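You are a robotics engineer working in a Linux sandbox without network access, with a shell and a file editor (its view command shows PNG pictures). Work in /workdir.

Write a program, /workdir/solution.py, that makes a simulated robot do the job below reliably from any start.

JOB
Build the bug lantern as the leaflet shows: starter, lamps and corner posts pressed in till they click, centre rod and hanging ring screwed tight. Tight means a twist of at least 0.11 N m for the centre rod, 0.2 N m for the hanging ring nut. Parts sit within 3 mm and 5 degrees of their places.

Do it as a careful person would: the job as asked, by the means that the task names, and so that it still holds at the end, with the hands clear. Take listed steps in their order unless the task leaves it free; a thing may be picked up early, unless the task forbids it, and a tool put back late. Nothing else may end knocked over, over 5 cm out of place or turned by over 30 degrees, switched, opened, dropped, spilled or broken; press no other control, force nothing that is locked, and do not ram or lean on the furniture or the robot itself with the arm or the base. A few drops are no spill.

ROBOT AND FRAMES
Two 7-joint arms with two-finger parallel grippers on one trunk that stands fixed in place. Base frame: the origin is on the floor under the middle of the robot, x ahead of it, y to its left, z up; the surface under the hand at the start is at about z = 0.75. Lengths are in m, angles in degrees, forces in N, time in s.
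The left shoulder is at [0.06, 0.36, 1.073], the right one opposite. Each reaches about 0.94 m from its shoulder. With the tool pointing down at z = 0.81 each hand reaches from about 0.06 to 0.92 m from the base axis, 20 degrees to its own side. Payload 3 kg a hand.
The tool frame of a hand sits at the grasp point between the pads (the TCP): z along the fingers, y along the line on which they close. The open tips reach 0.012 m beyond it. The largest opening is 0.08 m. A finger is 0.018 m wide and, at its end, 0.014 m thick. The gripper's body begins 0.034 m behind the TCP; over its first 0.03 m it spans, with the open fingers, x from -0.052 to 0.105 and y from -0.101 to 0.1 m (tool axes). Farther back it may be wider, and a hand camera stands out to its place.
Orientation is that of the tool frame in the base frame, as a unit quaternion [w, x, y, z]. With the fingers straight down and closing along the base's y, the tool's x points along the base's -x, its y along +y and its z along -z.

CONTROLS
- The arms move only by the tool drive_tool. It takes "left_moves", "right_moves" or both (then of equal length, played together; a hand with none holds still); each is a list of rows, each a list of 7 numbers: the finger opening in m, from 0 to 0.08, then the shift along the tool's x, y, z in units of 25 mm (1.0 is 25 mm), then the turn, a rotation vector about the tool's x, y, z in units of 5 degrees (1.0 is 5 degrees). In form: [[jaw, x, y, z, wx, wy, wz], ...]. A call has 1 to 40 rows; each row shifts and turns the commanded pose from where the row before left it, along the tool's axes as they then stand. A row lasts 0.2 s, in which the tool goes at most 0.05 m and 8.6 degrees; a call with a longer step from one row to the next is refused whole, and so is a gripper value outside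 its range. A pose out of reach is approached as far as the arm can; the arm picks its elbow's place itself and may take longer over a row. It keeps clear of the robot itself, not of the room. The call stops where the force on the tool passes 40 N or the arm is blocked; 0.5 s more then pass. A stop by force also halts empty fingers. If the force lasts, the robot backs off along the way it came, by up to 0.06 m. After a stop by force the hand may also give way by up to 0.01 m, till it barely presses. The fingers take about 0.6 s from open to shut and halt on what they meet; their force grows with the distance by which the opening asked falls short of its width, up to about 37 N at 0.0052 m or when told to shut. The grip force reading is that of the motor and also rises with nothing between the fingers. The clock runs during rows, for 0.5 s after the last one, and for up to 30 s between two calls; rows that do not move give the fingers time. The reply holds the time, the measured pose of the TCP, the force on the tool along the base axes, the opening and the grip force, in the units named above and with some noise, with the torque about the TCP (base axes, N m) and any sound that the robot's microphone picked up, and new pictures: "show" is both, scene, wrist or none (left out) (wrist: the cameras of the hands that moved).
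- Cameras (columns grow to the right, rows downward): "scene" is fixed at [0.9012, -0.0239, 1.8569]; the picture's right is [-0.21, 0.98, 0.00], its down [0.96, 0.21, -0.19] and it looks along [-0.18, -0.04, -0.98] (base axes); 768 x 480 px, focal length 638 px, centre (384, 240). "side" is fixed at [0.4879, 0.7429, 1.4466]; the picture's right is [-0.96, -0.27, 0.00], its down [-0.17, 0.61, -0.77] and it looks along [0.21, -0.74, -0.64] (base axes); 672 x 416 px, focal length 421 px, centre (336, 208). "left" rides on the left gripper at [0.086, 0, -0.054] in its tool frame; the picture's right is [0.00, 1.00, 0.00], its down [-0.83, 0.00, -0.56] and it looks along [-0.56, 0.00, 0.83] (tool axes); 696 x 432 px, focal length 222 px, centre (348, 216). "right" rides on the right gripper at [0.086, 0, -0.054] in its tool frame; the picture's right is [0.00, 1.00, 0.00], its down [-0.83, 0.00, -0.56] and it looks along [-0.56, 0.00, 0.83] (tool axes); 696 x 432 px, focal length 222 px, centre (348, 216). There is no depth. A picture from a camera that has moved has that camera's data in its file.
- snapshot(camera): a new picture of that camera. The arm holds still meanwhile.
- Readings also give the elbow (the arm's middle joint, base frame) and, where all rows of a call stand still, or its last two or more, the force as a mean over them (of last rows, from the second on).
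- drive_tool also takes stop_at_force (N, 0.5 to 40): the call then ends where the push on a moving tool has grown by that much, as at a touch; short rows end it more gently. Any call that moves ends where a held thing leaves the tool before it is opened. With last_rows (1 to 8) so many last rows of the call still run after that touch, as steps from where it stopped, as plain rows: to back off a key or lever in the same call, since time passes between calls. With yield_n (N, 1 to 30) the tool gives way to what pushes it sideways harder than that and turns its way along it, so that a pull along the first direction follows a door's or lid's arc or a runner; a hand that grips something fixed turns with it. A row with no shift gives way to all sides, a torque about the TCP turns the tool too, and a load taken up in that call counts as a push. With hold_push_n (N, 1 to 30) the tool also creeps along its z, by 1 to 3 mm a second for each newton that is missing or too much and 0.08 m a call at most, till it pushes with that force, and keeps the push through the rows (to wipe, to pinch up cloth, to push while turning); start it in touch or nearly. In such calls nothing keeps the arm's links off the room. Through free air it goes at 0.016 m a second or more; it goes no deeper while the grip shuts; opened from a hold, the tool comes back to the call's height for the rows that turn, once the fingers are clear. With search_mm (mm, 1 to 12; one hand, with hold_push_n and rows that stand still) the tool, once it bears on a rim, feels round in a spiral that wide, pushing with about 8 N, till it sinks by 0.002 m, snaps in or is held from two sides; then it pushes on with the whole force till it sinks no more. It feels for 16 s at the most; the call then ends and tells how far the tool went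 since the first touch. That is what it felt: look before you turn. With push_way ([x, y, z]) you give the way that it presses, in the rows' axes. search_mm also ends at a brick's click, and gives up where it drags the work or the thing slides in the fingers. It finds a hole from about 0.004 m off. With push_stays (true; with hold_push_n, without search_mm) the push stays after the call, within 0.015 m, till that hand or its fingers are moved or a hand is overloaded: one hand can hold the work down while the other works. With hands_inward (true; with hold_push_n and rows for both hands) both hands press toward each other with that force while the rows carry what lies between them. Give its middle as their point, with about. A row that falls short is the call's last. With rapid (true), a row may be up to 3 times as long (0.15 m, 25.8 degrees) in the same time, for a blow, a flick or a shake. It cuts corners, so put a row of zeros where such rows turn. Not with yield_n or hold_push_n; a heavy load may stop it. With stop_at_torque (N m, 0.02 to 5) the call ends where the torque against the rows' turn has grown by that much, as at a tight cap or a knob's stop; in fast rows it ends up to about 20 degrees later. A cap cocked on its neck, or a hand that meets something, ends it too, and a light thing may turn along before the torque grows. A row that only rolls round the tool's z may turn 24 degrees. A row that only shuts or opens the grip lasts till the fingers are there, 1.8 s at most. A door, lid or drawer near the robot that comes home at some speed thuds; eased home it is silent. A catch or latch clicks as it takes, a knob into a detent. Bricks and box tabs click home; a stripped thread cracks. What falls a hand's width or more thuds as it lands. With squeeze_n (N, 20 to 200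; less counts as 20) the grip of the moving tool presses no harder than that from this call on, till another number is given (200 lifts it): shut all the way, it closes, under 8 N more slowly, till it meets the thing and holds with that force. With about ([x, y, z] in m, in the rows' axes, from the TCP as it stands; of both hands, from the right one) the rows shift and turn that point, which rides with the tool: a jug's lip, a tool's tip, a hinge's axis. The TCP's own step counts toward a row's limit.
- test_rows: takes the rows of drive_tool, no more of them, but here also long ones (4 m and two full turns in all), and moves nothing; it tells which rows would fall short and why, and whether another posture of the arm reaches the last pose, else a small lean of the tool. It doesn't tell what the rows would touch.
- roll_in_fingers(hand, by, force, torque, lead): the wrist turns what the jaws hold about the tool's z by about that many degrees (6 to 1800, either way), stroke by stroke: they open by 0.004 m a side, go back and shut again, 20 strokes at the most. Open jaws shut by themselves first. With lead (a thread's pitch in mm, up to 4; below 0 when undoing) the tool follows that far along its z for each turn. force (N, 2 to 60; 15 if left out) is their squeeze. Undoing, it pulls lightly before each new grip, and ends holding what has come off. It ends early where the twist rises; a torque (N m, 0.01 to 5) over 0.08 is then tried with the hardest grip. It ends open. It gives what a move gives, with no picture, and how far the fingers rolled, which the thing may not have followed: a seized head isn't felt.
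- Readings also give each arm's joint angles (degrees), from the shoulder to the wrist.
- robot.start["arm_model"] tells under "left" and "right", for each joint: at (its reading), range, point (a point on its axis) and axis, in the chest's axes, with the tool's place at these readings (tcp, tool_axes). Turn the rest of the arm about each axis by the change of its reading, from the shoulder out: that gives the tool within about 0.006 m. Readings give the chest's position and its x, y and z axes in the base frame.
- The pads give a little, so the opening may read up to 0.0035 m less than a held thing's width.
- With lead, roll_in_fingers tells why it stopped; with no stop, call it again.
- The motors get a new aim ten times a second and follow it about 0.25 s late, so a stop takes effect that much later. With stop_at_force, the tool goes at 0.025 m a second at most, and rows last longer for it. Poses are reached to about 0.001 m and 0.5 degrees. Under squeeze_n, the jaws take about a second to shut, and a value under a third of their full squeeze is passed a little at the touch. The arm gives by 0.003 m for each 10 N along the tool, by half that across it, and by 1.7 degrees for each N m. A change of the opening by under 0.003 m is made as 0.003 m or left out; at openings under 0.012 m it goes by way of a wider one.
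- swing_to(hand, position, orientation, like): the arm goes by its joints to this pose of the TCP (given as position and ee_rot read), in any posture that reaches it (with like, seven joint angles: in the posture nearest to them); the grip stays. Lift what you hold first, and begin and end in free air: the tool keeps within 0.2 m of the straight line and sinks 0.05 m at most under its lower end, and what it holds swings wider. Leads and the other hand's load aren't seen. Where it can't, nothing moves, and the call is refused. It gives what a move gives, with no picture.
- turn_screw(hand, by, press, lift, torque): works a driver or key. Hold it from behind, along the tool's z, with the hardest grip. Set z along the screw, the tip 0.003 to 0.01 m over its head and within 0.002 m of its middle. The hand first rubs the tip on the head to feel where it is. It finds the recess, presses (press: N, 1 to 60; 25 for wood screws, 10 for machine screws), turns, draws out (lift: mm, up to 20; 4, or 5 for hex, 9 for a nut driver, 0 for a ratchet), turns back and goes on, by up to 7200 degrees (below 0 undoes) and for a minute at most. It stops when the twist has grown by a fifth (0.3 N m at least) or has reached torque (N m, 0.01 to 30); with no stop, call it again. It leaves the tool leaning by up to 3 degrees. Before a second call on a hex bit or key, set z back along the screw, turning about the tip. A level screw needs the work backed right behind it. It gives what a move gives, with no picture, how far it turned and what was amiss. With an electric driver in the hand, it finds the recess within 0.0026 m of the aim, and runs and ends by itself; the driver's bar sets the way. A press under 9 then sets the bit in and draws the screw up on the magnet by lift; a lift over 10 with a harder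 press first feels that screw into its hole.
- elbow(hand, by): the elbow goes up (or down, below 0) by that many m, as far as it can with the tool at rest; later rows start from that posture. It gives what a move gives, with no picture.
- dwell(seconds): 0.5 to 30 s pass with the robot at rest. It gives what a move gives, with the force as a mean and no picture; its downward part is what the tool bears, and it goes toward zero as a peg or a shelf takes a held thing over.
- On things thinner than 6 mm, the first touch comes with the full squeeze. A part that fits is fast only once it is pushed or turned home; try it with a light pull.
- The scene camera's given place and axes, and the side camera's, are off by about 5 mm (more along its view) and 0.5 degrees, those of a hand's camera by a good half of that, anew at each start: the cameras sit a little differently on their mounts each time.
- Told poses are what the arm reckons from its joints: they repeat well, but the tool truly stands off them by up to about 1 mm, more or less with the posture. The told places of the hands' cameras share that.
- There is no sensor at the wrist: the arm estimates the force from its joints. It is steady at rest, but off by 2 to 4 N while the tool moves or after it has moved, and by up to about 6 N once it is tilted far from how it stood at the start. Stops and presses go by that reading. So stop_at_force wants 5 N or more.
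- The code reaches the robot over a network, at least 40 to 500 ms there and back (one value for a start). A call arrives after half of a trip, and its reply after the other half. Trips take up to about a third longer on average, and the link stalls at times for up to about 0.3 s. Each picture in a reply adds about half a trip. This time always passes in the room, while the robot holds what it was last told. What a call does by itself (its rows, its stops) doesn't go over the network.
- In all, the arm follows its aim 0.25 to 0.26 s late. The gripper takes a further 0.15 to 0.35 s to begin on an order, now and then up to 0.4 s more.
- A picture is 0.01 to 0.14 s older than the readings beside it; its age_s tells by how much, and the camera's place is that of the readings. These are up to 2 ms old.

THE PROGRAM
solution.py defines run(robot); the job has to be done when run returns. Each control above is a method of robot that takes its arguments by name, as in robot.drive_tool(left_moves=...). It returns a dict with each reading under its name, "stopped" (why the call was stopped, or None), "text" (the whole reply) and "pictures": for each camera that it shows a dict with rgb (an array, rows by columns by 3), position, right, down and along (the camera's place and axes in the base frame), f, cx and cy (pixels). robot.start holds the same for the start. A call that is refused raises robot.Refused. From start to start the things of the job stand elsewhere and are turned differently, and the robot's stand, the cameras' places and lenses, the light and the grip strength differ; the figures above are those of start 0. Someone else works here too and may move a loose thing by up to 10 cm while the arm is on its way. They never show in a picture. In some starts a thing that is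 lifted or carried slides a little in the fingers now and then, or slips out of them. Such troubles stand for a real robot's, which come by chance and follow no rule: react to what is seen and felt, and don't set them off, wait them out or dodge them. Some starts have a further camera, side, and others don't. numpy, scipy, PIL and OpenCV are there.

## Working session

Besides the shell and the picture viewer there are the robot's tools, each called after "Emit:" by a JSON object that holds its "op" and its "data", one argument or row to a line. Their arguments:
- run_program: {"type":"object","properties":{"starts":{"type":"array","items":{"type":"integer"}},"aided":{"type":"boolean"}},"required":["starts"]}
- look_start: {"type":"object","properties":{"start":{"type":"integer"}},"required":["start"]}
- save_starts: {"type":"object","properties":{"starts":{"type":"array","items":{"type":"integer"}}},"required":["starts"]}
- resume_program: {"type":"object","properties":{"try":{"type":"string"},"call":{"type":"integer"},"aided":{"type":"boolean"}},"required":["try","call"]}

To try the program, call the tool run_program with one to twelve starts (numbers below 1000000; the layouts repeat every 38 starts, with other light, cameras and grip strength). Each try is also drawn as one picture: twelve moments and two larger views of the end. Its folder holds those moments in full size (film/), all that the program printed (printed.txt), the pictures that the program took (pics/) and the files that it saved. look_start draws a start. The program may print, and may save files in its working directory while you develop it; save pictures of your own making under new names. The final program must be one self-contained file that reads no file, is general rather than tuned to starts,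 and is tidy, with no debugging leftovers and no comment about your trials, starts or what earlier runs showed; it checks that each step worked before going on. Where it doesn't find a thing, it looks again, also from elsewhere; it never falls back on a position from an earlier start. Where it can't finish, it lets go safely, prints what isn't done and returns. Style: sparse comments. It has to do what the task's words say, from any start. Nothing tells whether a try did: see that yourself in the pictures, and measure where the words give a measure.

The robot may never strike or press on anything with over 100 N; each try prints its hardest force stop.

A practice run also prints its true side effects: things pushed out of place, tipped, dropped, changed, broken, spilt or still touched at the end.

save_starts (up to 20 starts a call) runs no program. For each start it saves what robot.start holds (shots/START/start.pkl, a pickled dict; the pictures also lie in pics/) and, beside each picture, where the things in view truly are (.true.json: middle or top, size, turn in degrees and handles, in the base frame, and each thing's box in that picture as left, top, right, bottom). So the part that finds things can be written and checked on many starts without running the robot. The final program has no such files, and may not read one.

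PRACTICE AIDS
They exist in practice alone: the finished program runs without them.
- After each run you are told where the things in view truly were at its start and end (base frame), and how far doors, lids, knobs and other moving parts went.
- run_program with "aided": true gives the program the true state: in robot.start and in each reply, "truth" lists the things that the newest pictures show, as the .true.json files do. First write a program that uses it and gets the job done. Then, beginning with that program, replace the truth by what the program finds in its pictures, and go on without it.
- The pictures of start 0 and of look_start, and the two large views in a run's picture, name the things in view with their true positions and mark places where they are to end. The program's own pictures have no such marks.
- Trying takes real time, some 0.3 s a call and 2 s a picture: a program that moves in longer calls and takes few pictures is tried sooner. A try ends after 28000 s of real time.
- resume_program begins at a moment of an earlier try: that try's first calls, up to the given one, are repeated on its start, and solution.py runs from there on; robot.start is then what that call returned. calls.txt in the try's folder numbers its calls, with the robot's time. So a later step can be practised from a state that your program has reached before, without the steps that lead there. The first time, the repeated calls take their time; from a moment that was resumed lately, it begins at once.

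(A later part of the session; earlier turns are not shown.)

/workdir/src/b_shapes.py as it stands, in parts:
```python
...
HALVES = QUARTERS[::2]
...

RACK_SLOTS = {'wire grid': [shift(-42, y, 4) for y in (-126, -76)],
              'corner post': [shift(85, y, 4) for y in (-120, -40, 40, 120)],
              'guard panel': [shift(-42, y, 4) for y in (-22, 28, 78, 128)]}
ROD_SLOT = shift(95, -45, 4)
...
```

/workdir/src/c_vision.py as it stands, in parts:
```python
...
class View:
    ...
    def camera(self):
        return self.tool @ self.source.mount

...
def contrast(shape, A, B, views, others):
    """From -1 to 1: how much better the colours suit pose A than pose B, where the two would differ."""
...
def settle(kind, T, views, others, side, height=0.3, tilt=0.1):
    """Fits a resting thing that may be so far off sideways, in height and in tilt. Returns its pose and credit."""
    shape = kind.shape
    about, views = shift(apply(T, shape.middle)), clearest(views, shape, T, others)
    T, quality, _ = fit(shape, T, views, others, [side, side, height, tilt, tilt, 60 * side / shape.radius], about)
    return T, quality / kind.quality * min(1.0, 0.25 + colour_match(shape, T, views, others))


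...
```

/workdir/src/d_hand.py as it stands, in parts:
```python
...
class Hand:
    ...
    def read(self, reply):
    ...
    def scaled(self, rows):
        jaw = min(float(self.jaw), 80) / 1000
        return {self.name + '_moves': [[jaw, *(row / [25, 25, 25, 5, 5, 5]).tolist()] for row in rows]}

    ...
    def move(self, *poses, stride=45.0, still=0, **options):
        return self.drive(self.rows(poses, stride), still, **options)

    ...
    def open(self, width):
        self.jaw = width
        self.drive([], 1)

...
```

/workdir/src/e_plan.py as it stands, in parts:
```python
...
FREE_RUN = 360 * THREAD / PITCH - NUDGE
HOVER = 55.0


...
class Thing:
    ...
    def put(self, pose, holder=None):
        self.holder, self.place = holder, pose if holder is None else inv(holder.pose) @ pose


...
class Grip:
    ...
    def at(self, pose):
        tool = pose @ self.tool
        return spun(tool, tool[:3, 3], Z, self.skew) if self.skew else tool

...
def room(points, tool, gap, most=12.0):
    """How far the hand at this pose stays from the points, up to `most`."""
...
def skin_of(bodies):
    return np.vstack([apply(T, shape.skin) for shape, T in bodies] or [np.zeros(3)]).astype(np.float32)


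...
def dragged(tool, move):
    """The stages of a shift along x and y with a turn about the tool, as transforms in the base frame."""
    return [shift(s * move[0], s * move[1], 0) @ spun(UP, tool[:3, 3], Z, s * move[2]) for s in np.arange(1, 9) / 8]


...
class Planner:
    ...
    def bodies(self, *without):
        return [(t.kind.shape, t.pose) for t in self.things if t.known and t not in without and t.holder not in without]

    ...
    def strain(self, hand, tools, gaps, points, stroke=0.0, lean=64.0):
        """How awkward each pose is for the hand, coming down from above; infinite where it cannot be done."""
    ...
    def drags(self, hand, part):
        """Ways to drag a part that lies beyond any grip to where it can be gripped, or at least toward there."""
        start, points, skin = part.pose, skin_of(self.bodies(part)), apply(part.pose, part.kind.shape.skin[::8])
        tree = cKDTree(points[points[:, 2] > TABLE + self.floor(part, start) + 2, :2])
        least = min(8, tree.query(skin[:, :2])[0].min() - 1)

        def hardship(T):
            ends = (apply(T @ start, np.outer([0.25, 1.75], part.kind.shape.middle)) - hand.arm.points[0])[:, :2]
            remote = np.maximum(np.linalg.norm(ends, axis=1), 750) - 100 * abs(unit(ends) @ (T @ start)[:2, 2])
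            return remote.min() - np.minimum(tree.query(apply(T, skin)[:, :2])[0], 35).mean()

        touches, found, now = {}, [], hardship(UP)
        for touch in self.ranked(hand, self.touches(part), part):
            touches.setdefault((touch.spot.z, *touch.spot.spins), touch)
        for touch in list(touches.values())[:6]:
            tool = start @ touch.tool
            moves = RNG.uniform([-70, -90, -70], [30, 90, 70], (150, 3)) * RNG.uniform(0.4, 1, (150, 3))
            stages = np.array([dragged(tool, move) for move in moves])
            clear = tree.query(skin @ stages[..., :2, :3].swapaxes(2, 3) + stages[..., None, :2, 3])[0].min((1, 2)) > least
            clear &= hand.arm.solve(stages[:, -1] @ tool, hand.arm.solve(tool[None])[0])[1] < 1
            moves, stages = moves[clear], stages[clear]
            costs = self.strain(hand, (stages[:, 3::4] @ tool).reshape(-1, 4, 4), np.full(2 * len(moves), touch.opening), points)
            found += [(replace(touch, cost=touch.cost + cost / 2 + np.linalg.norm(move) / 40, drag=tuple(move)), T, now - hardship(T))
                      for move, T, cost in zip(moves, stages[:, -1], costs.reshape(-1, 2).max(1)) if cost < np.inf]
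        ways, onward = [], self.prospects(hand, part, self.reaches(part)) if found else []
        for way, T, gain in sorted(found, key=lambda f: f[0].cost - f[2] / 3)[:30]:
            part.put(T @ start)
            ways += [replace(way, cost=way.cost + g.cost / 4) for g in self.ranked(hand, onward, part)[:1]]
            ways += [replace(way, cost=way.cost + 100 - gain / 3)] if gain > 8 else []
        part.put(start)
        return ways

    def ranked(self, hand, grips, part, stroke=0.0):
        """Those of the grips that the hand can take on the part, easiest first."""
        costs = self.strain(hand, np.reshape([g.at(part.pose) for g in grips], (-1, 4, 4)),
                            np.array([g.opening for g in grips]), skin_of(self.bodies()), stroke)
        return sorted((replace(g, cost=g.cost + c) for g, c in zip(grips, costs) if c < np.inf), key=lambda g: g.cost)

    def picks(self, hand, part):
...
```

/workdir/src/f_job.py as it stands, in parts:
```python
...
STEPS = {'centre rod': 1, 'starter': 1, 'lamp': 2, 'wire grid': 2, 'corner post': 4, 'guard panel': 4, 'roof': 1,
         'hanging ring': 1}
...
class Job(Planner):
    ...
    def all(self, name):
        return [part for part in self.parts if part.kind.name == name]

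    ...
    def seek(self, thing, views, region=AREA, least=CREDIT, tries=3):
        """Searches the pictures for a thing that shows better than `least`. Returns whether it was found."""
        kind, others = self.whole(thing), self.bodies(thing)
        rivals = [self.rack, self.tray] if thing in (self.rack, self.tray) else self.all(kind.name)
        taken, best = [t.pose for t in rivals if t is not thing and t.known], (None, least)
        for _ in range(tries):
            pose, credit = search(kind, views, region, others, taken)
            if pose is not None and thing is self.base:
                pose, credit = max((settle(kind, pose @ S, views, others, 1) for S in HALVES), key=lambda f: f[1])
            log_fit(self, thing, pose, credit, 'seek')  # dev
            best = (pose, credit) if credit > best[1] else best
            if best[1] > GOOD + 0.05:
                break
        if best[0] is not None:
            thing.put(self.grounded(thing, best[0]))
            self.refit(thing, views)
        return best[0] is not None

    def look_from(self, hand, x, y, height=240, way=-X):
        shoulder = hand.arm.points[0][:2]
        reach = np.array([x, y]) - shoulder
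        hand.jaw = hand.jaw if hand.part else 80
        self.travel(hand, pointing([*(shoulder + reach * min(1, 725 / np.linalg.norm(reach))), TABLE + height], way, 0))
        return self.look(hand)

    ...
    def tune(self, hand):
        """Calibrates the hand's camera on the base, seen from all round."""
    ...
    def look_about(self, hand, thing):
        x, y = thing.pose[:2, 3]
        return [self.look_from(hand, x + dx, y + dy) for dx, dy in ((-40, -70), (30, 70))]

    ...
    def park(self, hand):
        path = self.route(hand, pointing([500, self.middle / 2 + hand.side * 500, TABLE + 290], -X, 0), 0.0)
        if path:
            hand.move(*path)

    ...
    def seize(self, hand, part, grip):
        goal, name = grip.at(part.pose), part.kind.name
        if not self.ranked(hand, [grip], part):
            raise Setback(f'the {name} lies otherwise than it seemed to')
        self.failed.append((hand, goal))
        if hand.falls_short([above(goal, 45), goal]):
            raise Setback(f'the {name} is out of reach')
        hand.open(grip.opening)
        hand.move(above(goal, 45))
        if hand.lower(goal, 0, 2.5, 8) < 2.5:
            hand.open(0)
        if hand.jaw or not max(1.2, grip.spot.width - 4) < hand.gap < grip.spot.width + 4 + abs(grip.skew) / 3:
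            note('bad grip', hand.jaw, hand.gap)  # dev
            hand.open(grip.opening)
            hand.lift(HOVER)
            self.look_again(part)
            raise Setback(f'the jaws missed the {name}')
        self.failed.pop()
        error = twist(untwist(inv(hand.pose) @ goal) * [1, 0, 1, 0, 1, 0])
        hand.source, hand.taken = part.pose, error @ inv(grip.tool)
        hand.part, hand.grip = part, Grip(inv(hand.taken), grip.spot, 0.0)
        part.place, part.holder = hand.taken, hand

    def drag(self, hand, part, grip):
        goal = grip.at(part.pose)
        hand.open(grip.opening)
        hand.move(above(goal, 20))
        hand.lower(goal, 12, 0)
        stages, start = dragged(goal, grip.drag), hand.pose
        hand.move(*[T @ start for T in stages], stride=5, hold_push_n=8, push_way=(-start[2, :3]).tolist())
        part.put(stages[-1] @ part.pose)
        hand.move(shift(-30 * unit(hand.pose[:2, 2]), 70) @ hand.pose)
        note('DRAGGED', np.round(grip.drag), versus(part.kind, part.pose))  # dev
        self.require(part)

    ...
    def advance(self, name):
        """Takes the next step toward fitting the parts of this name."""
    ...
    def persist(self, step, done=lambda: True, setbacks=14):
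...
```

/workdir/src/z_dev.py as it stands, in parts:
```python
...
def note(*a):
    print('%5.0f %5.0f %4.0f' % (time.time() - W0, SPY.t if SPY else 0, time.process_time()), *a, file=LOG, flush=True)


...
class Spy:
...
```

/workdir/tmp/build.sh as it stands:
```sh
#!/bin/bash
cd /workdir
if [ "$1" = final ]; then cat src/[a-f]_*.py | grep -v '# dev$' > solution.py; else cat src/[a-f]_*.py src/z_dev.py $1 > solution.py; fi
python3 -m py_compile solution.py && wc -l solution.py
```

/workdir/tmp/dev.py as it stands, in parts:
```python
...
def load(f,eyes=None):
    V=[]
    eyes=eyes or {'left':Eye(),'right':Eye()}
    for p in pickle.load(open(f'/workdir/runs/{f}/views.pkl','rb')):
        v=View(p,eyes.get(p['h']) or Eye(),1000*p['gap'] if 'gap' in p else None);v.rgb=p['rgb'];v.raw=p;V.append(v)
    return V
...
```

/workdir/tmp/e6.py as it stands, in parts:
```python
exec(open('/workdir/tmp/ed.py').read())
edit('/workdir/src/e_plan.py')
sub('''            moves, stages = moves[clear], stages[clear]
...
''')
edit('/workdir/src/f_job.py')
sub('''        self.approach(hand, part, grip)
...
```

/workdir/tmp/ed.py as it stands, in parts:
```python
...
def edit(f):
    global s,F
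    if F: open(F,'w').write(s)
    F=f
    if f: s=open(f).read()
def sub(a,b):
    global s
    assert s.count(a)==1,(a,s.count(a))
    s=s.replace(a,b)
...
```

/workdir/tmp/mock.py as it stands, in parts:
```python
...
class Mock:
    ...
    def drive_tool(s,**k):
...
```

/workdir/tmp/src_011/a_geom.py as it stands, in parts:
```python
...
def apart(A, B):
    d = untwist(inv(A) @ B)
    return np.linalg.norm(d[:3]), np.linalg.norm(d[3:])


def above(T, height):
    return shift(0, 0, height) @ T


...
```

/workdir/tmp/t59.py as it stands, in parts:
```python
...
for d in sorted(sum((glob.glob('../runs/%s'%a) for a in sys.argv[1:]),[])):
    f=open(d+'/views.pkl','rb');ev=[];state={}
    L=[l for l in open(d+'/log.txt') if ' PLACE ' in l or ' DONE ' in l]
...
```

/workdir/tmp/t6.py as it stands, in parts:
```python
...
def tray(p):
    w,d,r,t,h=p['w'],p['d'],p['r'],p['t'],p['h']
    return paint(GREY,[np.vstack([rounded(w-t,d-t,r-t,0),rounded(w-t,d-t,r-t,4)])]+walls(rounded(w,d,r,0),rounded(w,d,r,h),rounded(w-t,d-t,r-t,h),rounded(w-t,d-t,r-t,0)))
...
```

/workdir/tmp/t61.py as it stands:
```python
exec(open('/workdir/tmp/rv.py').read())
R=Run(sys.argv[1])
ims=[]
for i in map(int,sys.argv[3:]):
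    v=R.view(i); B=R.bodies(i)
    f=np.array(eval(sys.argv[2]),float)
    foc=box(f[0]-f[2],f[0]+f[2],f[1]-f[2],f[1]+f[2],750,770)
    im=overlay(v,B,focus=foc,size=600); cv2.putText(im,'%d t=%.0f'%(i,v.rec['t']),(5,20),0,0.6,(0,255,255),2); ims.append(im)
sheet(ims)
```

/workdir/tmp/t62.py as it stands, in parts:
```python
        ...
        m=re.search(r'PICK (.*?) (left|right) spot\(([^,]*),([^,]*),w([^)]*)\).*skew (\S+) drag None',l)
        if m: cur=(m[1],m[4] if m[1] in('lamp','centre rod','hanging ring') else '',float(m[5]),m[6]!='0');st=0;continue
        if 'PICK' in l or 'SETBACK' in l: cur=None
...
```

```bash
cd /workdir/src; cat > ../tmp/e1.py <<'E'
exec(open('/workdir/tmp/ed.py').read())
edit('f_job.py')
sub('''                pose, credit = max((settle(kind, pose @ S, views, others, 1) for S in HALVES), key=lambda f: f[1])
''','''                A, B = sorted((pose @ S for S in HALVES), key=lambda T: thing.known and apart(T, thing.pose)[1])
                about_turn = contrast(kind.shape, A, B, views, others) < -0.25 * thing.known
                pose, credit = settle(kind, B if about_turn else A, views, others, 1)
''')
sub('''not max(1.2, grip.spot.width - 4) < hand.gap < grip.spot.width + 4 + abs(grip.skew) / 3:''',
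    '''not max(0.55 * width, width - 4.2) < hand.gap < width + 1.8 + abs(grip.skew) / 6:''')
sub('''        goal, name = grip.at(part.pose), part.kind.name
''','''        goal, name, width = grip.at(part.pose), part.kind.name, grip.spot.width
''')
sub('''        stages, start = dragged(goal, grip.drag), hand.pose
        hand.move(*[T @ start for T in stages], stride=5, hold_push_n=8, push_way=(-start[2, :3]).tolist())
''','''        stages, pressing = dragged(goal, grip.drag), above(hand.pose, -BEARING)
        hand.move(pressing, *[T @ pressing for T in stages], stride=5)
''')
edit('e_plan.py')
sub('''HOVER = 55.0
''','''HOVER, BEARING = 55.0, 2.5
''')
sub('''        least = min(8, tree.query(skin[:, :2])[0].min() - 1)
''','''        least = np.minimum(8, tree.query(skin[:, :2])[0].min() + np.linspace(-0.5, 6, 8))
        right, left = self.tray.pose[1, 3] - 230, self.rack.pose[1, 3] + 230
''')
sub('''            clear = tree.query(skin @ stages[..., :2, :3].swapaxes(2, 3) + stages[..., None, :2, 3])[0].min((1, 2)) > least
''','''            swept = skin @ stages[..., :2, :3].swapaxes(2, 3) + stages[..., None, :2, 3]
            clear = (tree.query(swept)[0].min(2) > least).all(1)
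            clear &= abs(swept[:, -1, :, 1] - (left + right) / 2).max(1) < max(left - right, np.ptp([left, right, *skin[:, 1]])) / 2
''')
sub('''            costs = self.strain(hand, (stages[:, 3::4] @ tool).reshape(-1, 4, 4), np.full(2 * len(moves), touch.opening), points)
''','''            tools = (stages[:, 1::3] @ above(tool, -3 - BEARING)).reshape(-1, 4, 4)
            costs = self.strain(hand, tools, np.full(len(tools), touch.opening), points)
''')
sub('costs.reshape(-1, 2).max(1)','costs.reshape(-1, 3).max(1)')
sub('''        return sorted((replace(g, cost=g.cost + c) for g, c in zip(grips, costs) if c < np.inf), key=lambda g: g.cost)
''','''        others = skin_of(self.bodies(part))
        return sorted((replace(g, cost=g.cost + c) for g, c in zip(grips, costs)
                       if c < np.inf and room(others, g.at(part.pose), g.spot.width, 1) > 0), key=lambda g: g.cost)
''')
edit(None)
E
python3 ../tmp/e1.py; cd ../tmp; cat t56.py; grep ' view ' ../runs/012_start103/log.txt | awk '$2>=670 && $2<=682'; a=$(grep ' view ' ../runs/012_start103/log.txt | awk '$2>=670 && $2<=682{print $5}' | head -2); OMP_NUM_THREADS=1 python3 t61.py 012_start103 '(657,0,130)' $a
```

```text
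__name__='x';exec(open('/workdir/tmp/t54.py').read())
R={**pickle.load(open('/workdir/tmp/ringsA.pkl','rb'))[0],**pickle.load(open('/workdir/tmp/ringsB.pkl','rb'))[0]}
def world(n):
    d=pickle.load(open(f'/workdir/shots/{n}/start.pkl','rb'));Rb=type('R',(),{'start':d});W=true_world(n)
    H=[Hand(Rb,'left'),Hand(Rb,'right')];mid=(W['rack'][0]+W['tray'][0])[:3,3]/2;rng=np.random.default_rng(n)
    th=[Thing(KINDS['base'],at(mid[0]-55,mid[1],750)),Thing(KINDS['rack'],W['rack'][0]),Thing(KINDS['tray'],W['tray'][0]),Thing(KINDS['leaflet'],at(mid[0]+205,mid[1]+20,750,rng.uniform(-12,12))),Thing(KINDS['roof'],W['lantern roof'][0]),Thing(KINDS['hanging ring'],R[n])]
    L=[Thing(KINDS['lamp']) for _ in range(2)];P=Planner(H,th+L)
    for part,T in zip(L,W['violet lamp']): part.put(P.grounded(part,T,100))
    return P,L
def play(tag,P,L):
    out=[];t=time.time();L=list(L)
    for step in range(8):
        if not L: break
        try: part,h,g=P.choose_pick(L)
        except Setback as e: out.append('STUCK');break
        if g.drag is None: out.append('grip%d/%.0f'%(g.spot.z,g.cost));L.remove(part);part.place=None;continue
        out.append('drag z%d %s %.0f'%(g.spot.z,np.round(g.drag).astype(int),g.cost));part.put(dragged(g.at(part.pose),g.drag*[1,1,.8])[-1]@part.pose)
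    print(tag,' | '.join(out),'%.0fs'%(time.time()-t),flush=True)
for a in sys.argv[1:]:
    if ':' in a:
        run,t=a.split(':');_,i,J=job_at(run,int(t));play(a,J,[p for p in J.all('lamp') if p.holder is None])
    else: play(a,*world(int(a)))
 2067   673  150   view 63 left
 2070   673  150   view 64 right
 2110   681  153   view 65 left
 2113   681  153   view 66 right
```

View /workdir/tmp/a.jpg

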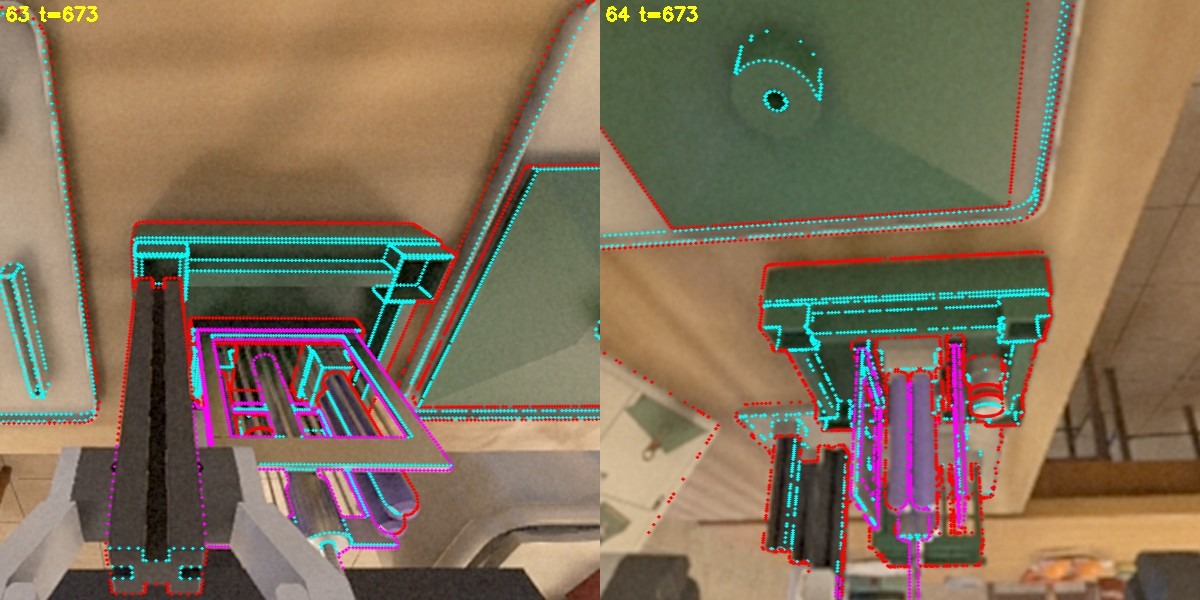

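```bash
cd /workdir; mkdir -p tmp/states; cat > src/y_drop.py <<'E'

# ================================================================ practice: parts are let fall on purpose
def which_start(robot):
    for n in range(40):
        d = pickle.load(open(f'/workdir/shots/{n}/start.pkl', 'rb'))
        if all(np.allclose(d[k], robot.start[k], atol=2e-4) for k in ('left_position', 'right_position')) and np.allclose(d['pictures']['scene']['position'], robot.start['pictures']['scene']['position'], atol=1e-4):
            return n


def save_state(job, tag):
    holders = job.things + job.hands
    start = {k: v for k, v in job.robot.start.items() if k in ('arm_model', 'chest position', 'chest axes')}
    pickle.dump(dict(start=start, things=[(t.place, t.holder and holders.index(t.holder), t.done, t.turned) for t in job.things], middle=job.middle, call=SPY.n,
                     cams=[(h.camera.mount, h.camera.wood, h.jaw) for h in job.hands]), open(f'/workdir/tmp/states/{tag}.pkl', 'wb'))
    note('STATE', tag, 'call', SPY.n)


def load_job(robot, tag):
    global LOG, DUMP, SPY
    LOG, DUMP = open('log.txt', 'w'), open('views.pkl', 'wb')
    S = pickle.load(open(f'/workdir/tmp/states/{tag}.pkl', 'rb'))
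    SPY = Spy(robot)
    SPY.start = {**S['start'], **robot.start}
    job = Job(SPY)
    holders = job.things + job.hands
    for t, (t.place, h, t.done, t.turned) in zip(job.things, S['things']):
        t.holder = None if h is None else holders[h]
    for h, (h.camera.mount, h.camera.wood, h.jaw) in zip(job.hands, S['cams']):
        pass
    job.middle = S['middle']
    return job


def let_fall(job, hand, when):
    part = hand.part
    rows = hand.scaled(hand.rows([above(hand.pose, 150)], 44))
    for row in list(rows.values())[0][when:]:
        row[0] = min(0.08, hand.gap / 1000 + 0.03)
    hand.read(job.robot.drive_tool(**rows))
    hand.open(0)
    note('LET FALL', part.kind.name)
E
cat > tmp/collect.py <<'E'
exec(open('/workdir/src/y_drop.py').read())
PLAN = {0: ('wire grid', 0), 1: ('wire grid', 0), 2: ('wire grid', 1), 3: ('wire grid', 1), 4: ('corner post', 0), 5: ('corner post', 2),
        6: ('guard panel', 0), 8: ('guard panel', 0), 9: ('guard panel', 1), 10: ('guard panel', 1), 11: ('guard panel', 2), 12: ('guard panel', 3)}


def run(robot):
    global LOG, DUMP, SPY
    LOG, DUMP = open('log.txt', 'w'), open('views.pkl', 'wb')
    n = which_start(robot)
    SPY = Spy(robot)
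    job = Job(SPY)

    def fall(name, when):
        job.persist(lambda: job.advance(name))
        hand, = [h for h in job.hands if h.part]
        part = hand.part
        let_fall(job, hand, when)
        part.put(part.pose)
        hand.part = None
        hand.open(30)
        save_state(job, f'{n}_{name.split()[-1]}')
        job.look_about(hand, part)
        x, y = part.pose[:2, 3]
        job.look_from(hand, x + 40, y - 90)
        job.look_from(hand, x - 50, y + 90)
        job.look_from(hand, x, y, 240, X)
        note('TRUTH', [t for t in SPY.truth if t['name'] == name])
        job.park(hand)
        part.place, part.done = None, True
    try:
        job.persist(job.survey, setbacks=6)
        job.persist(job.draw_in_base)
        for hand in job.hands:
            job.persist(lambda: job.tune(hand))
        fall('centre rod', 1 + n % 2)
        for name in ('wire grid', 'corner post', 'guard panel'):
            for k in range(STEPS[name]):
                if PLAN[n] == (name, k):
                    fall(name, 1 + n % 2)
                    return
                job.persist(lambda: job.advance(name), lambda: sum(p.done for p in job.all(name)) > k)
    except Exception:
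        note('CRASH', traceback.format_exc())
E
tmp/build.sh tmp/collect.py; cd tmp; OMP_NUM_THREADS=1 python3 t56.py 9 34 012_start101:460 011_start40:559 011_start66:481 2>&1 | tail
```

```text
2035 solution.py
Traceback (most recent call last):
  File "/workdir/tmp/t56.py", line 22, in <module>
    else: play(a,*world(int(a)))
          ~~~~^^^^^^^^^^^^^^^^^^
  File "/workdir/tmp/t56.py", line 17, in play
    out.append('drag z%d %s %.0f'%(g.spot.z,np.round(g.drag).astype(int),g.cost));part.put(dragged(g.at(part.pose),g.drag*[1,1,.8])[-1]@part.pose)
                                                                                                                   ~~~~~~^~~~~~~~~
TypeError: can't multiply sequence by non-int of type 'list'
```

```bash
cd /workdir/tmp; sed -i 's/g.drag\*\[1,1,.8\]/np.multiply(g.drag,[1,1,.8])/' t56.py; OMP_NUM_THREADS=1 python3 t56.py 9 34 012_start101:460 011_start40:559 011_start66:481 2>&1 | tail
```

```text
9 grip12/59 | drag z78 [ 10  -9 -33] 68 | grip91/30 37s
34 grip61/70 | drag z78 [ 4 14 47] 72 | grip76/30 37s
012_start101:460 grip12/54 | grip12/59 42s
011_start40:559 drag z12 [-37  23 -28] 75 | grip12/55 27s
011_start66:481 drag z61 [-4 -2 -9] 82 | drag z61 [-3  2  1] 81 | drag z12 [ 10  -4 -39] 79 | grip12/68 43s
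```

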